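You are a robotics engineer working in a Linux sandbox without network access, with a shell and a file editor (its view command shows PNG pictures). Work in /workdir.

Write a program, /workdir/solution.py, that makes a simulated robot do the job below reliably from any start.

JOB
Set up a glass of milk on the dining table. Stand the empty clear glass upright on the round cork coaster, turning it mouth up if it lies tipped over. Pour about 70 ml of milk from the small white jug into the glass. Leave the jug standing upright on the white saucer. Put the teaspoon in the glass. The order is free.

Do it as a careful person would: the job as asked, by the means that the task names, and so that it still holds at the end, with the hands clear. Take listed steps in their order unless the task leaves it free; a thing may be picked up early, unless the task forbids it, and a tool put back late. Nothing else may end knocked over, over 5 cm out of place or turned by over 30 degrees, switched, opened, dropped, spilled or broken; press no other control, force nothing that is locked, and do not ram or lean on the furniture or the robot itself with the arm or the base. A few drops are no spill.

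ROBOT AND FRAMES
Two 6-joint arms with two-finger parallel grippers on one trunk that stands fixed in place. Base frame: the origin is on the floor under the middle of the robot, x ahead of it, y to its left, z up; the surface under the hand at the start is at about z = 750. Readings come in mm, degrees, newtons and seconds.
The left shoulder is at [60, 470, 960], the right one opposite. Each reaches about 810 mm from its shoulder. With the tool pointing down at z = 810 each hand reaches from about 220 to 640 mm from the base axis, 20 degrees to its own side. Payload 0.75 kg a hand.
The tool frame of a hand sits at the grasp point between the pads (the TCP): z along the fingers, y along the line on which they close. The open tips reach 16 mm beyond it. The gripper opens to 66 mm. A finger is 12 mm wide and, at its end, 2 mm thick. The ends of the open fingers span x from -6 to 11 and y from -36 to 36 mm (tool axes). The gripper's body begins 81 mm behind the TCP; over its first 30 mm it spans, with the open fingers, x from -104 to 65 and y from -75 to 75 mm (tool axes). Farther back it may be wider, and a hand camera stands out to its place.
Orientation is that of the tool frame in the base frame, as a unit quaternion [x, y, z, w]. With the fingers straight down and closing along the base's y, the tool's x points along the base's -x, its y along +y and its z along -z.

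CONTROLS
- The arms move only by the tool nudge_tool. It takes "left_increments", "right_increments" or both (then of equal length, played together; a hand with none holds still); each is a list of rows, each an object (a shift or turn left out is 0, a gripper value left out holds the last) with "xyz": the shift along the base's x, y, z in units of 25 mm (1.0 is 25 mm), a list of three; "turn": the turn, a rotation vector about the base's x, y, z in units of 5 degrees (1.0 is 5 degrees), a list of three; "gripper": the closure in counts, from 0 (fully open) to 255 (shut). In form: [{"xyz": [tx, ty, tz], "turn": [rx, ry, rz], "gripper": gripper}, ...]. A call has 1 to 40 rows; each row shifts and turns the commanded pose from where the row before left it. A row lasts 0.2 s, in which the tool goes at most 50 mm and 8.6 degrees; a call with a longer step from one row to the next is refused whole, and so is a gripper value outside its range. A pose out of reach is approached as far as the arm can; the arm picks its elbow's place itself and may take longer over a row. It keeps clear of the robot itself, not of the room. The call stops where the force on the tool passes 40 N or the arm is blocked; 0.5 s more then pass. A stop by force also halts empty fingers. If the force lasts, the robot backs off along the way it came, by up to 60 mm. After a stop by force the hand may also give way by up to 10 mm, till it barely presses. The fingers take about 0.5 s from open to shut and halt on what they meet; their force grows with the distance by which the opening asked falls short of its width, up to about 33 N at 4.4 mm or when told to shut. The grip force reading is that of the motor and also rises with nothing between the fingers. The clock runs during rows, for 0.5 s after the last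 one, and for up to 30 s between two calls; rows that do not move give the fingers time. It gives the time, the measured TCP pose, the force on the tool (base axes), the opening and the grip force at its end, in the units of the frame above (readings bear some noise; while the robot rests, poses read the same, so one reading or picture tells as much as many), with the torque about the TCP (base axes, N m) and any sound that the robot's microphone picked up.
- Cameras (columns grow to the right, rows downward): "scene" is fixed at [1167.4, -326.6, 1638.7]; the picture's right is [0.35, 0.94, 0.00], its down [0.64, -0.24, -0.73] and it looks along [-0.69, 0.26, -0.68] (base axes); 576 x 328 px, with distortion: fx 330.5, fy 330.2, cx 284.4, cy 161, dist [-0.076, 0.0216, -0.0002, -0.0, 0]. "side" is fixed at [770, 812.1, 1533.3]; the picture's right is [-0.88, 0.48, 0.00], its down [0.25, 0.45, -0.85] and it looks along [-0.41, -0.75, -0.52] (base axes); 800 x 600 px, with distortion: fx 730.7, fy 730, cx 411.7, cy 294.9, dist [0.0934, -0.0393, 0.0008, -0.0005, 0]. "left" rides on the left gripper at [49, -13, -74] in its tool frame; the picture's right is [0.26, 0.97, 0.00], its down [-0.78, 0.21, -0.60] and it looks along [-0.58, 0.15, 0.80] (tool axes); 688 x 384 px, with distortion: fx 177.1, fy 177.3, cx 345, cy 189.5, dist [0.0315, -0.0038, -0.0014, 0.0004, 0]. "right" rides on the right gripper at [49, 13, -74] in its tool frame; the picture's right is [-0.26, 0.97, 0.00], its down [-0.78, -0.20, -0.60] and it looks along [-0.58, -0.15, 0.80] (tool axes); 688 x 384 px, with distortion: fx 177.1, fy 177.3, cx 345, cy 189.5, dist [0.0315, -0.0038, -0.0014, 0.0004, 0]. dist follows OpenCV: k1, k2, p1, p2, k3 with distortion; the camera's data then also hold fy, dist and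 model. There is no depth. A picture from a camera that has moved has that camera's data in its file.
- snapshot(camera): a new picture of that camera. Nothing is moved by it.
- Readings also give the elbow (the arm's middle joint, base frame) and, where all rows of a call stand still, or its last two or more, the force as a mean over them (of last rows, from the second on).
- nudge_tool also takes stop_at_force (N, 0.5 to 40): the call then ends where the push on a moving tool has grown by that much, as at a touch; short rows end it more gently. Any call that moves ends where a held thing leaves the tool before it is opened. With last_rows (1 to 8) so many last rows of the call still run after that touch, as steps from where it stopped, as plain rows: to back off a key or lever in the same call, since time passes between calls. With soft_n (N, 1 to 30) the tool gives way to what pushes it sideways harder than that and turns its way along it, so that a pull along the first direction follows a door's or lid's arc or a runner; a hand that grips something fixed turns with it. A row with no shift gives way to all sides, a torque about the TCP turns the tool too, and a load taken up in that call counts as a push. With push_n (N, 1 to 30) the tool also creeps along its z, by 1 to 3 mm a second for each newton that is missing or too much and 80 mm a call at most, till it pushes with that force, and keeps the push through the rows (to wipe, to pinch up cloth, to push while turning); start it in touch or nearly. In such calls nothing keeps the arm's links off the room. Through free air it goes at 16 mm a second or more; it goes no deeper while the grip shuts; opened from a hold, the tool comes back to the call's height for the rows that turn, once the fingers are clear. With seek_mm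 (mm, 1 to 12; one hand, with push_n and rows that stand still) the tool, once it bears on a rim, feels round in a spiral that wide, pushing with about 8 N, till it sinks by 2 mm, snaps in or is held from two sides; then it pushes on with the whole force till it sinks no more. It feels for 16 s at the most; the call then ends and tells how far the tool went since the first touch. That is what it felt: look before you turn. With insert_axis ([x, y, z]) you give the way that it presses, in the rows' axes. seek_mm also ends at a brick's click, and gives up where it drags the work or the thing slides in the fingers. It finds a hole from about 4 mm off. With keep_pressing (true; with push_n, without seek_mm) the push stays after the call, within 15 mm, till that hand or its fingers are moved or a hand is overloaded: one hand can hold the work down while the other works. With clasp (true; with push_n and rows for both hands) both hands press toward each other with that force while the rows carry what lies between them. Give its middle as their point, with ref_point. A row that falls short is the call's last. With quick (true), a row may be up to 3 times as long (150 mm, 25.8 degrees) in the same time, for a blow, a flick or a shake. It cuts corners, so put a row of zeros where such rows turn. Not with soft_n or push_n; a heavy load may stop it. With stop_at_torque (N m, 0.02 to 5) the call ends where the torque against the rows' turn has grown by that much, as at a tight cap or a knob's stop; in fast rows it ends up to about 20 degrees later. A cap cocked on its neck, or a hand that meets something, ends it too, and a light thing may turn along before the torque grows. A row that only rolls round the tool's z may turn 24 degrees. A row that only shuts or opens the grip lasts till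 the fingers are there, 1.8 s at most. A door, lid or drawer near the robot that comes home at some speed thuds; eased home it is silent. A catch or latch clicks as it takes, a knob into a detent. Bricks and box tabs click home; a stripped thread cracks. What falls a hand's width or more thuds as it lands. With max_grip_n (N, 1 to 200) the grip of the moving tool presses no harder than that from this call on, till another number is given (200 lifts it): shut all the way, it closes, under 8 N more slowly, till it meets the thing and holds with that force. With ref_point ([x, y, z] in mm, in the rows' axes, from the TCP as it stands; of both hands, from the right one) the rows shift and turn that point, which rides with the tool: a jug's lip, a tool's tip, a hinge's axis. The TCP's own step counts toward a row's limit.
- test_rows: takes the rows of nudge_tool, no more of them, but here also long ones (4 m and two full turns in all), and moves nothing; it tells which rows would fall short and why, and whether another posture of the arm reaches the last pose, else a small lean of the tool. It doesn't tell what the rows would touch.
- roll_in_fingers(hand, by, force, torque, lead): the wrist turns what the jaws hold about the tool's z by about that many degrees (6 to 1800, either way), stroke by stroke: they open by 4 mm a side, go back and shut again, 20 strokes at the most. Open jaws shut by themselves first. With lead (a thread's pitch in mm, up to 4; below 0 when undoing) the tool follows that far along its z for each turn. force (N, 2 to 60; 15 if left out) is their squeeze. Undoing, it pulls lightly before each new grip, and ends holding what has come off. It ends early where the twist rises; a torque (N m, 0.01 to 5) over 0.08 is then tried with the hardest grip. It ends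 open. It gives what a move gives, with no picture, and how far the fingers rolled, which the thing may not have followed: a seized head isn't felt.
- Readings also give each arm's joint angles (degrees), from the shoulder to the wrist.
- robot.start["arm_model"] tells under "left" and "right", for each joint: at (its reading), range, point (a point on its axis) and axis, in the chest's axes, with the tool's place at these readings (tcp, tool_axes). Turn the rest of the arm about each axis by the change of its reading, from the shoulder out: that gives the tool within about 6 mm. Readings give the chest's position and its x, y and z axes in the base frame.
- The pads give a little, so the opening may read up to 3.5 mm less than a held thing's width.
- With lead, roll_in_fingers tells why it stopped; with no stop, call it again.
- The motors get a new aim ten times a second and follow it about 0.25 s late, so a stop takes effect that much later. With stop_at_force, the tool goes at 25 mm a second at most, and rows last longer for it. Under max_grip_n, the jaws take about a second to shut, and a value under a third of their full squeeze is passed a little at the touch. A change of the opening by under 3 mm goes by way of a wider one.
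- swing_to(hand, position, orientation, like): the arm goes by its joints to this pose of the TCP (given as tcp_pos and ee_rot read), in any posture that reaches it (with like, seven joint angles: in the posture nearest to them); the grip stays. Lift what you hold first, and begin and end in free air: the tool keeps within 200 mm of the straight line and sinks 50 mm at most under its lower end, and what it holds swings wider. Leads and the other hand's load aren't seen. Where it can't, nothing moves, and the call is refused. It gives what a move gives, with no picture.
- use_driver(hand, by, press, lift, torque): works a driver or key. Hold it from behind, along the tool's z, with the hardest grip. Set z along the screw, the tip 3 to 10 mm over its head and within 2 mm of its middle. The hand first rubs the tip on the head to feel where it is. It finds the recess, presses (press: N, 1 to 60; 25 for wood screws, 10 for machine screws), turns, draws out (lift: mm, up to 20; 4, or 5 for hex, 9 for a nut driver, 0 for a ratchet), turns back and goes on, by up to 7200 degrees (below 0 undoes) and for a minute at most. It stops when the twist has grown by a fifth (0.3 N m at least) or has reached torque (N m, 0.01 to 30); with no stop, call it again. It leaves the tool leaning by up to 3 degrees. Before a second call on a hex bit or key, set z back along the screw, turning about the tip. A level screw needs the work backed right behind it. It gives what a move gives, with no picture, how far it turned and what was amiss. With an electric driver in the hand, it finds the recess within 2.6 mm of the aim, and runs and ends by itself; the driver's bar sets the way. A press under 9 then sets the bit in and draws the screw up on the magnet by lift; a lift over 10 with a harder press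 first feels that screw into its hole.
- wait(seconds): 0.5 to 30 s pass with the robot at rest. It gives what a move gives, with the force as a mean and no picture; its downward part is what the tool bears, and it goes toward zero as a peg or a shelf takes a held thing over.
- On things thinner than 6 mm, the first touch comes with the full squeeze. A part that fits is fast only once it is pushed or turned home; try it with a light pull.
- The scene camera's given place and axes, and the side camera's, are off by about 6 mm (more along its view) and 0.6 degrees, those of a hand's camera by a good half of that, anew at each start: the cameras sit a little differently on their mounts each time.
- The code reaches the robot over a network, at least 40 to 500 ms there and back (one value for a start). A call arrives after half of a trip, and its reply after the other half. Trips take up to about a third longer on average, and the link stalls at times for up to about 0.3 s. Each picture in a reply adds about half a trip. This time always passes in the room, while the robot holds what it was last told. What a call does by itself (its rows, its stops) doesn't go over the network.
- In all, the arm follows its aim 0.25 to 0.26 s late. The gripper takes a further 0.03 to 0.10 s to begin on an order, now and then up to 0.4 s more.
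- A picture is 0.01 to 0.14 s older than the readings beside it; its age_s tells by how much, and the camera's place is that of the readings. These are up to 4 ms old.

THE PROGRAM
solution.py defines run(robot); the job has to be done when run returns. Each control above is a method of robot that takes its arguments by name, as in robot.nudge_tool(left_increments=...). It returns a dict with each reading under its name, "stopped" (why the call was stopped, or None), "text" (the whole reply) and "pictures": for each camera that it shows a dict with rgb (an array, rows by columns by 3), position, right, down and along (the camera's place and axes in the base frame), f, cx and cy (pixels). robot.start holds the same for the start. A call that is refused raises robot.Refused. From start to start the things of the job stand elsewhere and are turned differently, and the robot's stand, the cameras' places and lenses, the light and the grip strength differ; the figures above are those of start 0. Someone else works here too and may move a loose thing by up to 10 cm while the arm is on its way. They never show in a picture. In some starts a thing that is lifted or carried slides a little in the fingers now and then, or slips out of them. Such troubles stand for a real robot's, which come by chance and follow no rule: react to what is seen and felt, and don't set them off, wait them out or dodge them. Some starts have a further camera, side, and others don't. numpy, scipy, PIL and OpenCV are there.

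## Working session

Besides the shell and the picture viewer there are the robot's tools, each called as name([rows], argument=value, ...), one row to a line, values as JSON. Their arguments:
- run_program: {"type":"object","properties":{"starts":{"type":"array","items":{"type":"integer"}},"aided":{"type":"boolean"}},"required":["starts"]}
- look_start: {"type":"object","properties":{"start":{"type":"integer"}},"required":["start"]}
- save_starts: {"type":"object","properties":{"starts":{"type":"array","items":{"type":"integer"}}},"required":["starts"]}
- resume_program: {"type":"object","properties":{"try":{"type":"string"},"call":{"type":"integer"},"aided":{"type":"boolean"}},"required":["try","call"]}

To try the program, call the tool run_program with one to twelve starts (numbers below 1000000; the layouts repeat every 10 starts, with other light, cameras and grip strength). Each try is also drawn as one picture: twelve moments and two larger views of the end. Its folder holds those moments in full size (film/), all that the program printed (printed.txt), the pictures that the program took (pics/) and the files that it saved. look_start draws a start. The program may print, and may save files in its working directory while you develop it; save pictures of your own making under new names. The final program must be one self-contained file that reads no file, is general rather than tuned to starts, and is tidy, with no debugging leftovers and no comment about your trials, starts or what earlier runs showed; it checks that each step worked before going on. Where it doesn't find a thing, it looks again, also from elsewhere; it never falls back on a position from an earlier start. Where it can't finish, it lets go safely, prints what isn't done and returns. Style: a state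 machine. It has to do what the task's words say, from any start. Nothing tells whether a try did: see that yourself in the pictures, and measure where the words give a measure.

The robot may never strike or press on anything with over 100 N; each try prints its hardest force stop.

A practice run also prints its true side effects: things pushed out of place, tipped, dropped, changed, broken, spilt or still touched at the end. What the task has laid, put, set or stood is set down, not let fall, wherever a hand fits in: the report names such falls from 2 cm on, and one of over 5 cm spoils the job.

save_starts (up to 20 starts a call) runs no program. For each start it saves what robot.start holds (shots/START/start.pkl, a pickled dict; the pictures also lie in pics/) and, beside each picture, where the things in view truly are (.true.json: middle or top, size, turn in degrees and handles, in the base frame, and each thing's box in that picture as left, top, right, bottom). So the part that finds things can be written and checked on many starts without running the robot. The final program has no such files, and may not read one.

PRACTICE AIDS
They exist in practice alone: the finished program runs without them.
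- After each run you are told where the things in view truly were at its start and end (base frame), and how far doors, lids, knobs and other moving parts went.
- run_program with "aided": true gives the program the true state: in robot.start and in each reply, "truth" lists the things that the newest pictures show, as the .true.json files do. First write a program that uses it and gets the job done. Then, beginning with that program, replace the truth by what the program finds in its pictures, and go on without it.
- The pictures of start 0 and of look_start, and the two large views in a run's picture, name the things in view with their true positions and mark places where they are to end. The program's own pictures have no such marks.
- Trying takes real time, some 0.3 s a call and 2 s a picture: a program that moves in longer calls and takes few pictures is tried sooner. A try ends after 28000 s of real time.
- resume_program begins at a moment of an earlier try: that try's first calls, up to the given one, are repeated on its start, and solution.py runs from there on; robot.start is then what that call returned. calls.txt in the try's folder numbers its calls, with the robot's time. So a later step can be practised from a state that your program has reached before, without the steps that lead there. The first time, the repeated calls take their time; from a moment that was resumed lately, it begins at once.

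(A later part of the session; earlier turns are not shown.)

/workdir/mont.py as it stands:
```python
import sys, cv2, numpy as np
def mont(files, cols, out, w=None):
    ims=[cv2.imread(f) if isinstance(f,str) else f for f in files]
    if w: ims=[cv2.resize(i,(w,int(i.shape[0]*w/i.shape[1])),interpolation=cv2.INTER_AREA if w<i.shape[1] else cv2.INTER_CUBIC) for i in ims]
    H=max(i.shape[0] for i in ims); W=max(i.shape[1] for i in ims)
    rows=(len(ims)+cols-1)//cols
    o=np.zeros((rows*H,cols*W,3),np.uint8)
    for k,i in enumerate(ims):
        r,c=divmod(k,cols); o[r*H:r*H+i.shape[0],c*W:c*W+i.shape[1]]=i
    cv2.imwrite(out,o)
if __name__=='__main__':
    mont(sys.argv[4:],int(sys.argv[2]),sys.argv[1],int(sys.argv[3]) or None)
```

```bash
cd /workdir; cat src/f_belief.py src/g_search.py src/h_scene.py
```

```text
# ---------------------------------------------------------------- fitting outlines, and the estimate of all places

def before_wood(eye, points, screens):
    """Which points are seen against the bare table, with nothing before or behind them."""
    rays = points - eye
    behind = eye + rays * np.maximum((TABLE - eye[2]) / np.minimum(rays[:, 2:], -1e-3), 1.0)
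    bare = ((behind[:, :2] > TABLE_LOW) & (behind[:, :2] < TABLE_HIGH)).all(axis=1)
    return bare & in_sight(eye, behind, screens)


def in_sight(eye, points, screens):
    seen = np.ones(len(points), bool)
    for screen in screens:
        seen[seen] = ~screen.hides(eye, points[seen])
    return seen


class Sighting:
    """The fit of things' outlines to one picture, from coarse to fine.

    The unknowns are a twist of the camera and one of each thing, with the given covariance."""

    def __init__(self, view, poses, prior, screens, hints=None):
        self.view, self.poses, self.things, self.screens = view, poses, list(poses), screens
        self.count, self.shown, self.support = {}, {}, {}
        self.twists = np.concatenate([np.zeros(6)] + [poses[t].twist_to((hints or poses)[t]) for t in poses])
        for narrowing in (0.1, 0.05, 0.0) if hints else (1.0, 0.6, 0.3, 0.1, 0.0):
            start = self.twists
            rows, misses, reaches = self.measure(prior * narrowing ** 2)
            for _ in range(4):
                left = misses + rows @ (self.twists - start)
                weight = 1 / (1 + (left / np.maximum(0.6, reaches / 4)) ** 2) / np.maximum(1.5, reaches / 2) ** 2
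                self.information = rows.T @ (rows * weight[:, None])
                self.pull = self.information @ start - rows.T @ (weight * misses)
                self.twists = prior @ np.linalg.solve(np.eye(len(prior)) + self.information @ prior, self.pull)

    def pose(self, thing):
        return self.poses[thing].nudged(self.twists.reshape(-1, 6)[1 + self.things.index(thing)])

    def measure(self, doubt):
        """Each found edge's miss, and how it changes with the twists.

        Misses are counted in pixels, or in 0.7 mm where a thing is so near that this is more."""
        view, pivot = self.view, self.view.tool.p
        eye = view.pose.turned(self.twists[3:6], pivot).shifted(self.twists[:3])
        back = eye.inverse()
        rows, notes = [np.zeros((0, len(doubt)))], [np.zeros((0, 2))]
        for k, thing in enumerate(self.things):
            pose, whole, votes = self.pose(thing), 0, [np.zeros(0)]
            screens = [screen for screen in self.screens if screen is not thing]
            for points, normals, channel in thing.marks(view, back @ pose):
                points, whole = pose(points), whole + len(points)
                seen = view.shows(back(points))
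                seen[seen] = (in_sight if channel == 'line' else before_wood)(eye.p, points[seen], screens)
                if not seen.any():
                    continue
                points, normals = points[seen], normals[seen]
                pixels = view.pixels(back(points))
                slope = np.stack([((view.pixels(back(points + 0.1 * axis)) - pixels) * normals).sum(axis=1) / 0.1
                                  for axis in np.eye(3)], axis=1)
                scale = np.maximum(1.0, 0.7 * np.linalg.norm(slope, axis=1, keepdims=True))
                slope /= scale
                block = np.zeros((len(points), len(doubt)))
                block[:, :6] = -np.c_[slope, np.radians(np.cross(points - pivot, slope))]
                block[:, 6 * k + 6:6 * k + 12] = np.c_[slope, np.radians(np.cross(points - pose.p, slope))]
                reach = np.clip(np.round(3 * np.sqrt(abs(np.mean(((block @ doubt) * block).sum(axis=1))))), 3, 24)
                offset, contrast = view.edges(channel, pixels, normals * scale, reach)
                found = contrast > thing.contrast
                rows.append(block[found])
                notes.append(np.c_[-offset, np.full(len(offset), reach)][found])
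                votes.append(np.where(found & (np.abs(offset) < 1.0), 1.0, -0.3))
            votes = np.concatenate(votes)
            self.count[thing], self.shown[thing] = len(votes), len(votes) / max(whole, 1)
            self.support[thing] = votes.sum() / max(len(votes), 1)
        return (np.vstack(rows), *np.vstack(notes).T)


class Belief:
    """One Gaussian estimate of the hands' reading errors and the places of all things."""

    def __init__(self, items):
        ends = np.cumsum([item.size for item in items])
        self.slots = {item: slice(end - item.size, end) for item, end in zip(items, ends)}
        self.cov = np.zeros((ends[-1], ends[-1]))

    def restart(self, item, spread):
        """Forgets what ties the item to the others and gives it this spread."""
        self.loosen(item, spread, 0.0)

    def loosen(self, item, spread, keep=1.0):
        slot = self.slots[item]
        self.cov[slot, :] *= np.reshape(keep, (-1, 1))
        self.cov[:, slot] *= keep
        self.cov[slot, slot] += np.diag(np.square(spread))

    def mapping(self, items):
        matrix = np.zeros((6 * len(items), len(self.cov)))
        for k, item in enumerate(items):
            for owner, block in item.links():
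                matrix[6 * k:6 * k + 6, self.slots[owner]] += block
        return matrix

    def fit(self, view, things, screens, hints=None, loose=None):
        """Fits things to a fresh picture without changing the estimate; loose adds spreads to some items."""
        mapping = self.mapping([view.hand] + things)
        added = np.concatenate([(loose or {}).get(item, np.zeros(6)) for item in [view.hand] + things])
        prior = mapping @ self.cov @ mapping.T + np.diag(added ** 2)
        return Sighting(view, {thing: thing.pose for thing in things}, prior, screens, hints)

    def accept(self, sighting):
        mapping = self.mapping([sighting.view.hand] + sighting.things)
        shared = self.cov @ mapping.T
        gain = shared @ np.linalg.inv(np.eye(len(mapping)) + sighting.information @ mapping @ shared)
        self.cov -= gain @ sighting.information @ shared.T
        self.cov = (self.cov + self.cov.T) / 2
        change = gain @ sighting.pull
        for item, slot in self.slots.items():
            if change[slot].any():
                item.correct(change[slot])
        sighting.view.tool = sighting.view.hand.pose


class Hand(Arm):
    """An arm whose readings are corrected by what its camera has seen.

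    The correction is made of joint offsets, a fixed offset of the tool, and a rest that fades with travel."""

    size = 18
    PASSING = np.array([1.8, 1.8, 1.8, 0.3, 0.3, 0.3])
    SPREAD = np.r_[[2.0] * 6, [4.0] * 3, [1.5] * 3, PASSING]

    def __init__(self, robot, side):
        super().__init__(robot, side)
        self.errors = np.zeros(self.size)
        self.given_mount = self.reading.inverse() @ camera_pose(robot.start['pictures'][side])
        self.mount = self.given_mount
        self.last_look, self.aligned = self.reading, False
        self.load, self.way_out = None, []

    def true_pose(self, q):
        e = self.errors
        return (self.forward(q + e[:6]) @ Pose(e[6:9], turn(e[9:12]))).nudged(e[12:])

    def solve(self, pose):
        """The joint readings at which the tool truly has this pose."""
        e = self.errors
        return self.joints(pose.nudged(-e[12:]) @ Pose(e[6:9], turn(e[9:12])).inverse()) - e[:6]

    @property
    def pose(self):
        return self.true_pose(self.q)

    @property
    def target(self):
        return self.true_pose(self.wanted)

    def links(self):
        elbow, wrist, axes, tool = self.chain(self.q + self.errors[:6])
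        origins = np.array([self.shoulder, self.shoulder, elbow, wrist, wrist, wrist])
        joints = np.c_[np.radians(np.cross(axes, tool.p - origins)), axes].T
        return [(self, np.hstack([joints, np.kron(np.eye(2), tool.R), np.eye(6)]))]

    def correct(self, change):
        self.errors += change

    def balls(self, q, opening):
        """Centres and radii of balls that cover the fingers, the hand and the arm."""
        elbow, wrist, _, _ = self.chain(q + self.errors[:6])
        local = np.vstack([both_fingers(FINGER_BALLS[:, :3], opening), HAND_BALLS[:, :3]])
        centres = np.vstack([self.true_pose(q)(local), np.linspace(wrist, elbow, 7)[1:]])
        return centres, np.r_[FINGER_BALLS[:, 3], FINGER_BALLS[:, 3], HAND_BALLS[:, 3], [38.0] * 6]

    def hides(self, eye, points):
        centres, radii = self.balls(self.q, self.width)
        rays, offsets = points - eye, centres - eye
        share = np.clip(rays @ offsets.T / (rays ** 2).sum(axis=1, keepdims=True), 0, 1)
        return (np.linalg.norm(share[..., None] * rays[:, None] - offsets, axis=2) < radii + 5).any(axis=1)

    def photograph(self, belief):
        picture = self.robot.snapshot(camera=self.side)['pictures'][self.side]
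        self.reading = camera_pose(picture) @ self.given_mount.inverse()
        self.q = self.joints(self.reading)
        length, angle = self.last_look.gap(self.reading)
        keep = np.exp(-0.08 - length / 400 - angle / 90)
        self.errors[12:] *= keep
        belief.loosen(self, np.r_[np.zeros(12), self.PASSING * np.sqrt(1 - keep ** 2)], np.r_[np.ones(12), [keep] * 6])
        self.last_look = self.reading
        return View(picture, self)


# ---------------------------------------------------------------- searching the table

CELL = 3.0
GRID = np.stack(np.meshgrid(*map(np.arange, TABLE_LOW, TABLE_HIGH, (CELL, CELL)), [TABLE], indexing='ij'), -1)[:, :, 0]


def evidence(views, thing, level):
    """For each cell at this height, how surely nearly all views show something unlike wood there."""
    layers = []
    for view in views:
        local = view.pose.inverse()(GRID + level * UP)
        pixels = view.pixels(local)
        seen = (view.sample('free', pixels) > 0.9) & (local[..., 2] > 15)
        value = np.log(view.sample(thing.tone, pixels) + 8)
        if seen.any():
            layers.append(np.where(seen, np.clip((value - np.percentile(value[seen], 35)) / thing.depth, 0, 1), 2.0))
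    layers = np.sort(layers + [np.full(GRID.shape[:2], 2.0)], axis=0)
    rank = (layers < 2).sum(axis=0) // 4
    return np.take_along_axis(layers, rank[None], axis=0)[0].astype(np.float32)


def template(thing, rest, level):
    """The thing's section at this height and a band around it, as masks on the grid."""
    mask = np.zeros((71, 71), np.uint8)
    for part in map(rest, thing.parts):
        if part[:, 2].min() - 7 < TABLE + level < part[:, 2].max() + 7:
            outline = cv2.convexHull((16 * (part[:, 1::-1] / CELL + 35)).astype(np.int32))
            cv2.fillConvexPoly(mask, outline, 1, shift=4)
    away = cv2.distanceTransform(1 - mask, cv2.DIST_L2, 3)
    return mask.astype(np.float32), ((away > 1) & (away < 6)).astype(np.float32)


def candidates(views, thing, count):
    """The poses at which the thing would best explain what stands out from the wood."""
    maps = [evidence(views, thing, level) for level in thing.levels]
    found = []
    for rest in thing.rests():
        score = 0.0
        for level, seen in zip(thing.levels, maps):
            inside, band = template(thing, rest, level)
            score += cv2.filter2D(np.where(seen > 1, 0.2, seen).astype(np.float32), -1,
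                                  inside / inside.sum() - band / band.sum(), borderType=cv2.BORDER_REPLICATE)
        peaks = np.argwhere(score == ndimage.maximum_filter(score, 15))
        for cell in sorted(map(tuple, peaks), key=score.__getitem__)[-3:]:
            found.append((score[cell], rest.shifted(GRID[cell] - TABLE * UP)))
    chosen = []
    for _, pose in sorted(found, key=lambda entry: -entry[0]):
        alike = [apart(pose(thing.middle), other(thing.middle)) < 25 and pose.gap(other)[1] < 40 for other in chosen]
        if not any(alike) and len(chosen) < count:
            chosen.append(pose)
    return chosen


def examine(views, thing, pose, known):
    """Refines a guess of a resting thing's pose in the nearest views; returns the support for it and the pose."""
    near = [view for view in views if view.shows(view.pose.inverse()([pose(thing.middle)]))[0]]
    near.sort(key=lambda view: np.linalg.norm(view.pose.p - pose.p))
    support = 0.0
    for length, angle in ((5, 8), (3, 4)):
        prior = np.diag(np.r_[np.zeros(6), thing.freedom(pose, length, angle)] ** 2)
        fits = [Sighting(view, {thing: pose}, prior, known) for view in near[:6]]
        weights = np.array([fit.shown[thing] ** 2 for fit in fits])
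        if weights.sum() < 0.2:
            return 0.0, pose
        supports = np.array([max(fit.support[thing], 0.01) for fit in fits])
        support = weights @ supports / (weights.sum() + 0.1)
        pose = pose.nudged(np.average([fit.twists[6:] for fit in fits], 0, weights * supports ** 3))
    return support, pose


def search(views, thing, known):
    """The pose of a thing that rests on the table, or None if no place convinces."""
    for view in views:
        view.mask(known)
    support, pose = max((examine(views, thing, pose, known) for pose in candidates(views, thing, 6)),
                        key=lambda entry: entry[0])
    return pose if support > thing.convincing else None


# ---------------------------------------------------------------- the scene as it is known

def inner_radius(level):
    return GLASS_FOOT - GLASS_WALL + (GLASS_RIM - GLASS_FOOT) * level / GLASS_HEIGHT


def far_edges(glass, eye, levels):
    """For each level, points on the far side of a liquid's surface in the glass."""
    away = heading(glass.pose.inverse()(eye)) + 180
    arc = np.array([towards(away + angle) for angle in range(-48, 49, 4)])
    return glass.pose([inner_radius(level) * arc + level * UP for level in levels])


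def milk_in(glass, view):
    """Millilitres in the glass, from the far edge of the milk's white surface."""
    levels = np.arange(0.0, 70.0, 0.25)
    pixels = view.project(far_edges(glass, view.pose.p, levels))
    white, plain = (np.median(view.sample(channel, pixels), axis=1) for channel in ('white', 'plain'))
    fall = -ndimage.gaussian_filter1d(white, 4, order=1) * (levels > GLASS_FLOOR) * (levels < 64)
    edge = np.argmax(fall * (np.minimum.accumulate(plain) > 55)[np.maximum(np.arange(len(levels)) - 16, 0)])
    inside, outside = white[:max(edge - 12, 1)].mean(), white[edge + 16]
    if edge == 0 or inside < 1.4 * outside or inside < 70:
        return 0.0
    return np.pi * inner_radius((levels[edge] + GLASS_FLOOR) / 2) ** 2 * (levels[edge] - GLASS_FLOOR) / 1000


class Scene:
    """The hands and the things, kept up to date by looking."""

    def __init__(self, robot):
        self.hands = [Hand(robot, 'right'), Hand(robot, 'left')]
        self.things = [Saucer(), Coaster(), Jug(), Tin(), Spoon(), Glass()]
        self.saucer, self.coaster, self.jug, self.tin, self.spoon, self.glass = self.things
        self.belief = Belief(self.hands + self.things)
        for hand in self.hands:
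            self.belief.restart(hand, hand.SPREAD)

    def other(self, hand):
        return self.hands[hand is self.hands[0]]

    def known(self):
        return [thing for thing in self.things if not thing.lost]

    def stands_on(self, thing, base, within):
        if thing.lost or base.lost or thing.holder:
            return False
        return thing.pose.tilt < 20 and apart(thing.pose.p, base.pose.p) < within

    def lay(self, thing, pose, length=4.0, angle=5.0):
        """Enters a thing as resting at this pose."""
        if thing.holder:
            thing.holder.load = thing.holder = None
        thing.place, thing.lost, thing.misses = pose, False, 0
        self.belief.restart(thing, thing.freedom(pose, length, angle))
        for top, base, height in ((self.glass, self.coaster, COASTER_TOP), (self.jug, self.saucer, SAUCER_WELL)):
            if not (top.lost or top.holder or top.pose.tilt > 20):
                top.place = Pose([*top.pose.p[:2], TABLE + height * self.stands_on(top, base, 45)], top.pose.R)

    def attach(self, thing, hand):
        """Enters a thing as held where it is."""
        thing.place, thing.holder, hand.load = hand.pose.inverse() @ thing.pose, hand, thing
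        self.belief.restart(thing, thing.freedom(thing.pose, 3, 7))

    def lose(self, thing):
        if thing.holder:
            self.lay(thing, thing.pose)
        thing.lost = True

    def look(self, hand):
        """Corrects the estimate by a new picture. Returns the view and the things that it shows in their places."""
        view = hand.photograph(self.belief)
        if not hand.aligned and not self.align(view):
            return view, []
        things, screens = self.known(), self.known() + [self.other(hand)]
        things = [thing for thing in things if thing.base is not self.glass]
        for thing in things:
            if thing.holder:
                self.belief.loosen(thing, thing.freedom(thing.pose, 1.5, 2.5))
        sighting = self.belief.fit(view, things, screens)
        if self.weak(sighting):
            sighting = self.refit(sighting)
        self.belief.accept(sighting)
        seen = [thing for thing in sighting.things if sighting.count[thing] >= 20 and thing not in self.weak(sighting)]
        for thing in seen:
            thing.misses = 0
        return view, seen

    @staticmethod
    def weak(sighting):
        return [t for t in sighting.things if sighting.count[t] >= 20 and sighting.support[t] < t.convincing]

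    def refit(self, sighting):
        """Tries whether the hand is off or things have shifted a little, and leaves out those that are gone."""
        view, screens, things = sighting.view, sighting.screens, list(sighting.things)
        retry = self.belief.fit(view, things, screens, loose={view.hand: 3 * Hand.PASSING})
        if len(self.weak(retry)) + 1 < len(self.weak(sighting)):
            self.belief.loosen(view.hand, np.r_[np.zeros(12), 3 * Hand.PASSING])
            sighting = retry
        sound = [thing for thing in things if thing not in self.weak(sighting)]
        for thing in self.weak(sighting):
            spread = thing.freedom(thing.pose, 9, 12)
            retry = self.belief.fit(view, sound + [thing], screens, loose={thing: spread})
            if retry.count[thing] >= 30 and retry.support[thing] > max(thing.convincing, sighting.support[thing]) + 0.2:
                self.belief.loosen(thing, spread)
            elif sighting.support[thing] < thing.convincing / 2:
                things.remove(thing)
                thing.misses += sighting.shown[thing] > 0.4
        return self.belief.fit(view, things, screens)

    def align(self, view):
        """Ties a hand's readings to the table by the things that one picture is enough to find."""
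        hints = {thing: search([view], thing, []) for thing in (self.saucer, self.coaster, self.jug)}
        hints = {thing: pose for thing, pose in hints.items()
                 if pose and (thing.lost or apart(pose.p, thing.pose.p) < 90)}
        fresh = [thing for thing in hints if thing.lost]
        if len(fresh) < len(hints) or (hints and not self.other(view.hand).aligned):
            for thing in fresh:
                self.lay(thing, hints[thing], 40, 10)
            self.belief.accept(self.belief.fit(view, list(hints), [], hints))
            view.hand.aligned = True
        return view.hand.aligned

    def find(self, views, things):
        for thing in things:
            pose = search(views, thing, self.known()) if thing.lost and views else None
            if pose:
                self.lay(thing, pose, 6, 6)
```

```bash
cd /workdir; cat src/i_plan.py src/j_job.py; cat mk.sh; cat dev/off.py
```

```text
# ---------------------------------------------------------------- planning

PLATFORM_FRONT, PLATFORM_TOP, POST_FRONT = 195.0, 805.0, 40.0
CARRY_HEIGHT, HOVER_HEIGHT = 34.0, 135.0
POUR_TILTS = (0, 20, 30, 42, 55, 68, 80)

Pick = namedtuple('Pick', 'ease hand grasp')


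class Goal:
    """Where to take a held thing: its poses from the arrival to the end, relative to a base or to the room.

    The kind is 'rest', 'pour' or 'dip'; leads_on tells whether the job can go on from there."""

    def __init__(self, kind, steps, base=None, leads_on=lambda: True):
        self.kind, self.steps, self.base, self.leads_on = kind, steps, base, leads_on

    def placed(self, pose):
        return pose.shifted(self.base.pose.p) if self.base else pose

    @property
    def poses(self):
        return [self.placed(step) for step in self.steps]


def pouring(yaw, tilt):
    """The jug's pose from the foot of the glass; its lip comes over the glass as it tilts."""
    back, above = np.interp(tilt, (0, 20, 30), (80, 58, 12)), np.interp(tilt, (0, 20, 30, 55), (38, 44, 48, 25))
    R = rot_z(yaw) @ rot_y(-tilt)
    return Pose(back * towards(yaw) + (GLASS_HEIGHT + above) * UP - R @ JUG_LIP, R)


def dipping(yaw, pitch, height):
    """The spoon's pose from the foot of the glass, with the tip of its bowl at this height."""
    R = rot_z(yaw) @ rot_y(pitch)
    return Pose(18 * towards(yaw) + height * UP - R @ SPOON_TIP, R)


def resting(point, yaw):
    pose = Pose(point, rot_z(yaw))
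    return [pose.shifted(CARRY_HEIGHT * UP), pose]


@contextlib.contextmanager
def supposing(item, **values):
    """Gives an object other attributes for the time of a what-if."""
    before = {name: getattr(item, name) for name in values}
    vars(item).update(values)
    try:
        yield
    finally:
        vars(item).update(before)


def joint_line(hand, start, end):
    count = 1
    while True:
        path = np.linspace(start, end, count + 1)
        poses = [hand.forward(q) for q in path]
        longest = max(max(np.divide(a.gap(b), (28, 6))) for a, b in zip(poses, poses[1:]))
        if longest < 1:
            return list(path[1:])
        count = max(count + 1, int(count * longest))


def joint_path(hand, poses, least=-8.0):
    """The joint readings along tool poses, or None where the arm cannot follow them."""
    path = [hand.wanted]
    for pose in poses:
        path.append(hand.solve(pose))
        if hand.slack(path[-1]) < min(least, hand.slack(path[0]) - 1) or np.abs(path[-1] - path[-2]).max() > 30:
            return None
    return path[1:]


class Planner:
    """Chooses grasps, goals and ways that the arms can follow without touching anything."""

    def __init__(self, scene):
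        self.scene = scene

    def room(self, hand, q, opening, load=None, held=None, spare=(), alone=False):
        """The least distance from an arm and its load to anything else.

        Spare names things that may be touched; the fingers and the load may then touch the table as well."""
        centres, radii = hand.balls(q, opening)
        body = slice(2 * len(FINGER_BALLS), len(radii))
        if load:
            centres = np.vstack([centres, (hand.true_pose(q) @ held)(load.skin)])
            radii = np.r_[radii, np.zeros(len(load.skin))]
        gaps = [(centres[:, 2] - TABLE - radii)[body if spare else slice(None)],
                np.maximum(centres[:, 0] - PLATFORM_FRONT, centres[:, 2] - PLATFORM_TOP) - radii,
                np.maximum(centres[:, 0] - POST_FRONT, np.abs(centres[:, 1]) - 60) - radii]
        for thing in self.scene.things:
            if thing.place and thing is not load and thing not in spare and thing.holder is not hand:
                near = np.linalg.norm(centres - thing.centre, axis=1) < 180
                gaps.append(thing.distance(centres[near]) - radii[near])
        if not alone:
            other = self.scene.other(hand)
            others, sizes = other.balls(other.q, other.width)
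            gaps.append((np.linalg.norm(centres[:, None] - others, axis=2) - sizes).min(axis=1) - radii - 15)
        return np.concatenate(gaps).min()

    def is_clear(self, hand, path, margin):
        def room(q):
            return self.room(hand, q, hand.width, hand.load, hand.load and hand.load.place)
        least = min(margin, room(hand.wanted) - 2, room(path[-1]) - 2)
        return all(room(q) > least for q in path)

    def swing(self, hand, pose):
        """A way for an empty hand by its joints, with the arm raised as far as need be."""
        start, end = hand.wanted, hand.solve(pose)
        for first, last in sorted(itertools.product((0, 12, 25, 40), repeat=2), key=sum):
            corners = [start, start - [0, first, 0, 0, 0, 0], end - [0, last, 0, 0, 0, 0], end]
            path = [q for a, b in zip(corners, corners[1:]) if (a != b).any() for q in joint_line(hand, a, b)] or [end]
            lows = [(c[:, 2] - r).min() for c, r in (hand.balls(q, hand.width) for q in [start] + path)]
            if min(lows) > min(lows[0], lows[-1], TABLE + HOVER_HEIGHT) - 8 and self.is_clear(hand, path, 30):
                return path
        raise Setback(f'there is no free way for the {hand.side} hand')

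    def carry(self, hand, pose):
        """A way that takes the hand's load to this pose, as low and as short as can be."""
        load = hand.load
        middle = Pose(load.middle)
        grip = (load.place @ middle).inverse()
        start, end = hand.target @ load.place @ middle, pose @ middle
        twist = start.twist_to(end)
        across = unit(np.cross(UP, twist[:3]))
        ways = itertools.product((0, 20, 50, 100), (0, 50, -50, 100, -100, 160, -160, 230, -230), (0, 180))
        for rise, aside, spin in sorted(ways, key=lambda way: 4 * way[0] + abs(way[1]) + way[2]):
            via = start.nudged(twist / 2).turned(spin * UP).shifted(aside * across)
            corners = [start] + [corner.shifted(rise * UP) for corner in (start, via, end)] + [end]
            poses = [p @ grip for a, b in zip(corners, corners[1:]) if sum(a.gap(b)) > 0.1 for p in a.line_to(b, 12, 4)]
            path = joint_path(hand, poses or [end @ grip], -4.0)
            if path and self.is_clear(hand, path, 16):
                return path
        raise Setback(f'there is no free way for the {load.name}')

    @staticmethod
    def approach(hand, thing, grasp):
        """The tool's poses for a grasp: high above it, just before it and at it."""
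        at = thing.pose @ grasp.tool
        before = at.shifted(-(grasp.depth + 20) * at.R[:, 2])
        rise = max(TABLE + HOVER_HEIGHT - min(before(FINGER_TIP)[2], before(HAND_BALLS[:, :3])[:, 2].min() - 17), 10)
        return [before.shifted(rise * (UP + 0.2 * towards(heading(hand.shoulder - at.p)))), before, at]

    def picks(self, thing):
        """The grasps that a hand can reach, the easiest first."""
        found = []
        for grasp, hand in itertools.product(thing.grasps(), self.scene.hands):
            if hand.load or hand.slack(hand.solve(thing.pose @ grasp.tool)) < 0:
                continue
            path = np.array([hand.solve(pose) for pose in self.approach(hand, thing, grasp)])
            slack = min(map(hand.slack, path))
            if slack > 0 and np.abs(np.diff(path, axis=0)).max() < 60:
                room = min(self.room(hand, q, grasp.opening, spare=[thing], alone=True)
                           for q in (*path, path[:2].mean(axis=0)))
                if room > 3:
                    found.append(Pick(min(slack, 1.5 * (room - 3), 25), hand, grasp))
        return sorted(found, key=lambda pick: pick.grasp.cost - pick.ease)

    def best_goal(self, hand, thing, held, goals, least, start):
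        """The easiest of the goals for a thing held like this, with its ease, or None if none is easy enough."""
        grip, rated = held.inverse(), []
        for goal in goals:
            if hand.slack(hand.solve(goal.placed(goal.steps[-1]) @ grip)) < least:
                continue
            path = np.array([hand.solve(pose @ grip) for pose in goal.poses])
            slack = min(*map(hand.slack, path), 25)
            if slack >= least and np.abs(np.diff(path, axis=0)).max() < 50:
                rated.append((np.abs(path[0] - start).sum() / 30 - slack, slack, goal, path))
        for _, slack, goal, path in sorted(rated, key=lambda entry: entry[0]):
            spare = [thing, goal.base, self.scene.coaster if goal.base is self.scene.glass else None]
            rooms = [self.room(hand, q, 20, thing, held, spare, True) for q in path]
            rooms.append(self.room(hand, path[-1], 20, spare=[thing], alone=True) + 8)
            if min(rooms) > 12 + least / 2 and goal.leads_on():
                return slack, goal
        return None

    def best_pick(self, thing, choices, least):
        """The pick that serves the first of the choices that can be served; each choice is a list of goals."""
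        picks = [pick for pick in self.picks(thing) if pick.ease >= least][:16]
        for goals in choices if picks else ():
            rated = []
            for pick in picks:
                start = pick.hand.solve(thing.pose @ pick.grasp.tool)
                served = self.best_goal(pick.hand, thing, pick.grasp.held, self.suited(pick.grasp.held, goals),
                                        least, start)
                if served:
                    rated.append((min(served[0], pick.ease) - pick.grasp.cost, pick))
            if rated:
                return max(rated, key=lambda entry: entry[0])[1]
        return None

    @staticmethod
    def suited(held, goals):
        """Milk is poured with the fingers by the jug's handle, and a spoon dipped with them near its end."""
        tip = held.inverse()(FINGER_TIP)
        fit = {'rest': True, 'pour': abs(heading(tip)) < 60, 'dip': tip[0] < -28}
        return [goal for goal in goals if fit[goal.kind]]

    def lookouts(self, hand, point, path, marks):
        """Poses from which a hand sees a point and marks(eye) while the other follows a path, the best first."""
        worker, found = self.scene.other(hand), []
        screens = [thing for thing in self.scene.known() if thing not in (self.scene.glass, self.scene.coaster)]
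        for yaw, lean in itertools.product(range(0, 360, 12), (42, 52)):
            R = pointing(yaw, lean)
            pose = Pose(point - R @ [22, 0, 165], R)
            q, eye = hand.solve(pose), (pose @ hand.mount).p
            if hand.slack(q) < 2:
                continue
            rooms, views = [], []
            for q_worker in path:
                with supposing(worker, q=q_worker):
                    rooms.append(self.room(hand, q, FULL_OPENING))
                    views.append(before_wood(eye, marks(eye), [worker] + screens).mean())
            if min(rooms) > 15:
                found.append((min(hand.slack(q), 15) + min(*rooms, 45) / 2 + 60 * min(views) + lean / 4, pose))
        return [pose for _, pose in sorted(found, key=lambda entry: -entry[0])]


# ---------------------------------------------------------------- the job

MILK_WANTED, MILK_MARGIN, MILK_PER_DEGREE = 70.0, 3.0, 5.4
SURVEY = ((380, 220, 1080, 30, 0), (300, 120, 1020, 30, 0), (460, 220, 1000, -30, 0), (480, 300, 1000, 60, 15),
          (300, 340, 1000, 60, 0))     # x, y on the hand's own side, z, yaw towards the middle, lean
PARKING = (300, 430, 1060, 30, 0)
MOST_SETBACKS, MOST_PICKS = 14, 16


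def post(hand, x, y, z, yaw, lean):
    return Pose([x, -y * hand.sign, z], pointing(yaw * hand.sign, lean))


class Job:
    """The state machine. Each state is a method that returns the next state, or None at the end."""

    def __init__(self, robot):
        self.robot, self.scene = robot, Scene(robot)
        self.planner = Planner(self.scene)
        self.milk, self.poured = 0.0, False
        self.setbacks, self.picks, self.surveys = 0, 0, 0
        self.pick, self.goal = None, None

    def run(self):
        state = self.calibrate
        while state:
            try:
                state = state()
            except Setback as setback:
                print(f'Setback: {setback}.')
                self.setbacks += 1
                state = self.recover if self.setbacks < MOST_SETBACKS else self.give_up
                if self.setbacks > MOST_SETBACKS + 2:
                    state = self.report

    # ---- moves

    def swing(self, hand, pose):
        hand.run(self.planner.swing(hand, pose))

    @staticmethod
    def glide(hand, pose, step=8.0, within=None):
        path = joint_path(hand, hand.target.line_to(pose, step, step / 3), -14.0)
        if not path:
            raise Setback(f'a pose is out of reach of the {hand.side} arm')
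        hand.run(path)
        if within:
            hand.settle(within)

    def bring(self, hand, pose, step=5.0, within=1.5):
        """Takes the hand's load straight to a pose."""
        self.glide(hand, pose @ hand.load.place.inverse(), step, within)

    def withdraw(self, hand):
        while hand.way_out:
            self.glide(hand, hand.way_out.pop())

    def park(self, hand):
        pose = post(hand, *PARKING)
        if not hand.load and hand.pose.gap(pose)[0] > 40:
            self.swing(hand, pose)

    def press_down(self, hand, height):
        """Lowers the tool in small steps until it is held up; height() is the gap that is thought to be left."""
        pose, bias = hand.target, hand.bias.copy()
        for _ in range(12):
            pose = pose.shifted(-3 * UP)
            hand.run([hand.solve(pose)])
            hand.bias = bias.copy()
            if (hand.pose.p[2] - pose.p[2] > 6.5 and height() < 6) or height() < -4:
                return
        raise Setback(f'the {hand.side} hand did not come down where it should')

    def watch(self, hand, *needed):
        """Looks, and stops the work if something has gone from its place or the needed things are not seen."""
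        view, seen = self.scene.look(hand)
        for thing in self.scene.known():
            if not thing.holder and thing.misses >= (1 if thing in needed else 3):
                self.scene.lose(thing)
                raise Setback(f'the {thing.name} is not where it was')
        return view, seen

    @staticmethod
    def check_grip(hand):
        if hand.width < (0.6 if isinstance(hand.load, Spoon) else 1.5):
            raise Setback(f'the {hand.load.name} is not between the fingers')

    # ---- goals

    def on_coaster(self):
        return [Goal('rest', resting(COASTER_TOP * UP, yaw), self.scene.coaster, self.can_pour_on_coaster)
                for yaw in range(0, 360, 15)]

    def on_saucer(self):
        return [Goal('rest', resting(SAUCER_WELL * UP, yaw), self.scene.saucer) for yaw in range(0, 360, 15)]

    def pours(self):
        return [Goal('pour', [pouring(yaw, tilt) for tilt in POUR_TILTS], self.scene.glass)
                for yaw in range(0, 360, 15)]

    def dips(self):
        return [Goal('dip', [dipping(yaw, pitch, z) for z in (GLASS_HEIGHT + 22, GLASS_FLOOR)], self.scene.glass)
                for yaw in range(0, 360, 15) for pitch in (65, 72)]

    def can(self, thing, goals, least=8):
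        return self.planner.best_pick(thing, [goals], least) is not None

    def can_pour_on_coaster(self):
        return True
#!/bin/bash
cd /workdir; cat src/[a-e]_*.py dev/hx.py dev/$1.py > solution.py
import sys; sys.path[:0]=['/workdir/dev','/workdir']
import glob,pickle
for f in sorted(glob.glob('/workdir/src/[a-y]_*.py')): exec(compile(open(f).read(),f,'exec'))
from vis0 import up,dots,pics
from mont import mont
np.set_printoptions(suppress=True,linewidth=220,precision=2)
class Fake:
    Refused=RuntimeError
    def __init__(s,start): s.start=start
    def snapshot(s,camera): return {'pictures':{camera:s.next}}
def lying(c,hd):
    R=rot_z(hd)@rot_y(90-np.degrees(np.arctan((GLASS_RIM-GLASS_FOOT)/92))); p=np.array([c[0],c[1],0.])-46*R[:,2]; p[2]=750+GLASS_FOOT*abs(R[2,0]); return Pose(p,R)
def true_poses(T):
    T={t['name']:t for t in T[::-1]}; o={}
    if 'milk jug' in T: j=T['milk jug']; o['jug']=Pose(np.r_[j['centre'][:2],j['centre'][2]-50]-18.1*towards(j['yaw']),rot_z(j['yaw']))
    for n in('saucer','coaster'):
        if n in T: o[n]=Pose(np.r_[T[n]['top'][:2],750])
    if 'teaspoon' in T: t=T['teaspoon']; o['teaspoon']=Pose(np.r_[t['centre'][:2],750],rot_z(t['yaw']))
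    if 'lid' in T: o['tea tin']=Pose(np.r_[T['lid']['centre'][:2],750],rot_z(T['lid']['yaw']))
    if 'tumbler' in T: g=T['tumbler']; o['glass']=lying(g['centre'],180) if g['tilt']>45 else Pose(np.r_[g['centre'][:2],g['centre'][2]-46])
    return o
def make_things(): return [Saucer(),Coaster(),Jug(),Tin(),Spoon(),Glass()]
def overlay(view,things,k=2,gamma=.7):
    im=up(view.rgb,k,gamma)
    for t in things:
        if t.place is None: continue
        rel=view.pose.inverse()@t.pose
        for X,N,line in t.marks(view,rel):
            if len(X): c=rel(X); dots(im,view.pixels(c[view.shows(c)]),k,(0,0,255) if line=='line' else (0,255,0),.7)
    return im
```

```bash
cd /workdir; cat dev/hx.py; cat dev/t10.py; ls runs/009_start6 runs/009_start6/pics | head -80
```

```text
# ---- experiment harness
import pickle, traceback
np.set_printoptions(suppress=True,linewidth=220,precision=1)
class Log:
    def __init__(s,robot): s.robot=robot; s.start=robot.start; s.Refused=robot.Refused; s.log=[('start',robot.start,None)]; s.tag=''; s.out=open('notes.txt','w')
    def __getattr__(s,name):
        f=getattr(s.robot,name)
        def call(**kw):
            r=f(**kw); s.log.append((s.tag,r,{'call':name,'kw':kw})); return r
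        return call
    def truth(s): return [t for tag,r,c in s.log for t in r.get('truth',[]) or []][::-1]
    def true(s,name): return next(t for t in s.truth() if t['name']==name)
    def note(s,*a): print('[%d %.0fs]'%(len(s.log)-1,next(r['time_s'] for t,r,c in s.log[::-1] if 'time_s' in r)),*a,file=s.out,flush=True)
    def save(s): pickle.dump(s.log,open('log.pkl','wb'))
def lying(c,hd):
    R=rot_z(hd)@rot_y(90-np.degrees(np.arctan((GLASS_RIM-GLASS_FOOT)/92))); p=np.array([c[0],c[1],0.])-46*R[:,2]; p[2]=750+GLASS_FOOT*abs(R[2,0]); return Pose(p,R)
def true_poses(T):
    T={t['name']:t for t in T[::-1]}; o={}
    if 'milk jug' in T: j=T['milk jug']; o['jug']=Pose(np.r_[j['centre'][:2],j['centre'][2]-50]-18.1*towards(j['yaw']),rot_z(j['yaw']))
    for n in('saucer','coaster'):
        if n in T: o[n]=Pose(np.r_[T[n]['top'][:2],750])
    if 'teaspoon' in T: t=T['teaspoon']; o['spoon']=Pose(np.r_[t['centre'][:2],750],rot_z(t['yaw']))
    if 'lid' in T: o['tin']=Pose(np.r_[T['lid']['centre'][:2],750],rot_z(T['lid']['yaw']))
    if 'tumbler' in T: g=T['tumbler']; o['glass']=lying(g['centre'],180) if g['tilt']>45 else Pose(np.r_[g['centre'][:2],g['centre'][2]-46])
    return o
def overlay(view,things,k=2,gamma=.7):
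    im=cv2.resize((255*(view.rgb/255.)**gamma).astype(np.uint8)[...,::-1],None,fx=k,fy=k,interpolation=cv2.INTER_CUBIC)
    for t in things:
        if t.place is None: continue
        rel=view.pose.inverse()@t.pose
        for X,N,line in t.marks(view,rel):
            if len(X):
                c=rel(X)
                for u,v in view.pixels(c[view.shows(c)]): cv2.circle(im,(int(((u+.5)*k-.5)*16),int(((v+.5)*k-.5)*16)),11,(0,0,255) if line=='line' else (0,255,0),-1,cv2.LINE_AA,4)
    return im
class X:
    def __init__(s,robot):
        s.r=Log(robot); s.L,s.R=Hand(s.r,'left'),Hand(s.r,'right'); s.n=0
        s.T=[Thing('saucer',loft([ring(73.8,16.3,48),ring(75.3,18.3,48)]),'white',.06),Thing('coaster',loft([ring(49.2,0,48),ring(49.2,6,48)]),'red',.06),Thing('jug',jug_parts(),'white',.06),Glass(),Thing('spoon',spoon_parts(),'white',.06),Thing('tin',tin_parts(),'plain',.04)]
        s.saucer,s.coaster,s.jug,s.glass,s.spoon,s.tin=s.T; s.B=Belief([s.L,s.R]+s.T)
        tp=true_poses(robot.start['truth']); tp.setdefault('tin',Pose([600,-100,750]))
        for h in (s.L,s.R): s.B.restart(h,h.SPREAD)
        for t in s.T: t.place=tp[t.name]; s.B.restart(t,[3,3,0,0,0,0 if t.name in('saucer','coaster') else 15 if t.name=='glass' else 3])
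    def cal(s,h):
        s.swing(h,Pose([450,-470*h.sign,1170],pointing(0,50)),0); V=[h.photograph(s.B)]; h.grip(24); V.append(h.photograph(s.B)); h.grip(66)
        h.mount,q=fit_mount(h.mount,V); s.r.note('mount',h.given_mount.twist_to(h.mount),q)
    def swing(s,h,pose,within=1.5,**kw):
        q0,q1=h.wanted,h.solve(pose); s.r.note('swing',h.side,q1,h.slack(q1)); assert h.slack(q1)>-3; n=2
        while True:
            Q=np.linspace(q0,q1,n+1); P=[h.forward(q) for q in Q]
            if max(max(a.gap(b)[0]/28,a.gap(b)[1]/6) for a,b in zip(P,P[1:]))<1: break
            n+=1
        h.run(Q[1:],**kw); s.fin(h,within)
    def fin(s,h,within):
        e0=h.forward(h.wanted).twist_to(h.reading); n=len(s.r.log)
        if within: h.settle(within)
        s.r.note('  ',h.side,'err',e0,'->',len(s.r.log)-n,h.forward(h.wanted).twist_to(h.reading),'bias',h.bias,'w',h.width,h.squeeze)
    def glide(s,h,pose,within=1.,step=12,angle=3,**kw):
        s.path(h,h.true_pose(h.wanted).line_to(pose,step,angle),within,**kw)
    def path(s,h,poses,within=1.,**kw):
        Q=[h.solve(p) for p in poses]; assert min(h.slack(q) for q in Q)>-5,Q
        assert np.abs(np.diff([h.wanted]+Q,axis=0)).max()<35,Q
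        h.run(Q,**kw); s.fin(h,within)
    def look(s,h,tag='',reaches=(8,4,2,2),things=None):
        s.r.tag=tag; v=h.photograph(s.B); T=things or [t for t in s.T if t.place is not None]; g=s.B.fit(v,T,T); s.B.accept(g); s.n+=1
        s.r.log[-1][2].update(eye=(h.eye.p,h.eye.R),tool=(h.pose.p,h.pose.R),mount=(h.mount.p,h.mount.R),poses={t.name:(t.pose.p,t.pose.R) for t in T})
        s.r.note('look',s.n,tag,h.side,g.twists[:6],' '.join('%s %d %.2f'%(t.name,g.count[t],g.match[t]) for t in T if g.count[t])); cv2.imwrite('o%03d.jpg'%s.n,overlay(v,T)); return g
    def show(s,name,thing):
        t=s.r.true(name); s.r.note('   TRUE',name,t['centre'],'yaw',t['yaw'],'tilt',t['tilt'],'| est',thing.pose(thing.middle),'yaw %.1f tilt %.1f'%(thing.pose.yaw,thing.pose.tilt))
    def take(s,h,t): t.place=h.pose.inverse()@t.pose; t.holder=h; s.B.restart(t,[3,3,3,4,4,4])
    def drop(s,t):
        P=t.pose; t.holder=None; t.place=Pose(np.r_[P.p[:2],s.rest],rot_z(P.yaw)); s.B.restart(t,[3,3,0,0,0,3 if t is not s.glass else 0])
    def lower(s,h,t,z,extra=6):
        """step down till the readings stall"""
        h.settle(1.); goal=h.true_pose(h.wanted); bias=h.bias.copy()
        for k in range(14):
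            goal=goal.shifted([0,0,-3]); h.run([h.solve(goal)]); h.bias=bias.copy()
            lag=h.pose.p[2]-goal.p[2]; low=t.pose(t.corners)[:,2].min()-z
            s.r.note('    down low %.1f lag %.1f'%(low,lag),goal.twist_to(h.pose),s.r.log[-1][1][h.side+'_wrist_force'])
            if lag>extra and low<6: break
def run(robot):
    x=X(robot)
    try: experiment(x)
    except Exception: x.r.note(traceback.format_exc()); print(traceback.format_exc()[-600:])
    x.r.save()
exec(open('/workdir/dev/off.py').read())
def replay(run,each):
    L=pickle.load(open(f'/workdir/runs/{run}/log.pkl','rb')); rob=Fake(L[0][1]); H={s:Hand(rob,s) for s in('left','right')}
    T=make_things(); B=Belief(list(H.values())+T)
    tr=[t for _,r,c in L for t in r.get('truth',[]) or []]; tp=true_poses(tr); tp.setdefault('tea tin',Pose([600,-100,750]))
    for h in H.values(): B.restart(h,h.SPREAD)
    V={s:[] for s in H}; out=[]
    for tag,r,c in L[1:]:
        if 'left_tcp_pos' in r:
            for h in H.values(): h.take(r)
        if c['call']=='snapshot':
            s=c['kw']['camera']; h=H[s]; rob.next=r['pictures'][s]; v=h.photograph(B)
            if tag!='survey':
                V[s].append(v)
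                if len(V[s])==2: h.mount,q=fit_mount(h.mount,V[s])
            else: each(v,T,B,tp,[o for o in H.values() if o is not h]); out.append(v)
    return out,T,tp,B
def each(v,T,B,tp,other):
    known=[t for t in T if t.place]; hints={}
    for t in T[:3]:
        if t.place is None or not v.hand.aligned:
            pose=search([v],t,[]); sup=1 if pose else 0; e=pose.gap(tp[t.name]) if pose else (0,0)
            print('   %s %s %.2f err %.0f %.0f'%(v.hand.side[0],t.name,sup,*e),end='')
            if sup>.6:
                hints[t]=pose
                if t.place is None: t.place=pose; B.restart(t,t.freedom(pose,40,10))
    if hints: B.accept(B.fit(v,list(hints),other,hints)); v.hand.aligned=True; print()
    K=[t for t in T if t.place]
    if not hints: g=B.fit(v,K,K+other); B.accept(g); print('['+' '.join('%.2f'%g.support[t] if g.count[t]>20 else '-' for t in K)+']',end='')
if __name__=='__main__':
    for n in map(int,sys.argv[1:]):
        t0=time.time(); V,T,tp,B=replay(f'010_start{n}',each); print('\n',n,'%.1fs'%(time.time()-t0),[(t.name,np.round(t.pose.gap(tp[t.name]))) for t in T[:3]])
        for t in T[3:]:
            t0=time.time(); pose,sup=search(V,t,[k for k in T if k.place]); t.place=pose
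            print('     %s %.2f'%(t.name,sup),t.centre-tp[t.name](t.middle),'%.0f'%pose.gap(tp[t.name])[1],'%.1fs'%(time.time()-t0),end='')
        print()
runs/009_start6:
calls.txt
film
film.png
log.pkl
notes.txt
o001.jpg
o002.jpg
o003.jpg
o004.jpg
o005.jpg
o006.jpg
o007.jpg
o008.jpg
o009.jpg
o010.jpg
o011.jpg
o012.jpg
o013.jpg
o014.jpg
o015.jpg
o016.jpg
o017.jpg
o018.jpg
o019.jpg
o020.jpg
o021.jpg
o022.jpg
o023.jpg
o024.jpg
o025.jpg
o026.jpg
o027.jpg
o028.jpg
o029.jpg
o030.jpg
o031.jpg
o032.jpg
o033.jpg
o034.jpg
o035.jpg
o036.jpg
o037.jpg
o038.jpg
o039.jpg
o040.jpg
o041.jpg
o042.jpg
o043.jpg
o044.jpg
o045.jpg
o046.jpg
o047.jpg
o048.jpg
o049.jpg
o050.jpg
o051.jpg
o052.jpg
o053.jpg
o054.jpg
o055.jpg
o056.jpg
o057.jpg
o058.jpg
o059.jpg
o060.jpg
o061.jpg
o062.jpg
pics
printed.txt
solution.py

runs/009_start6/pics:
000_left.json
000_left.png
000_right.json
000_right.png
000_scene.json
000_scene.png
000_side.json
```

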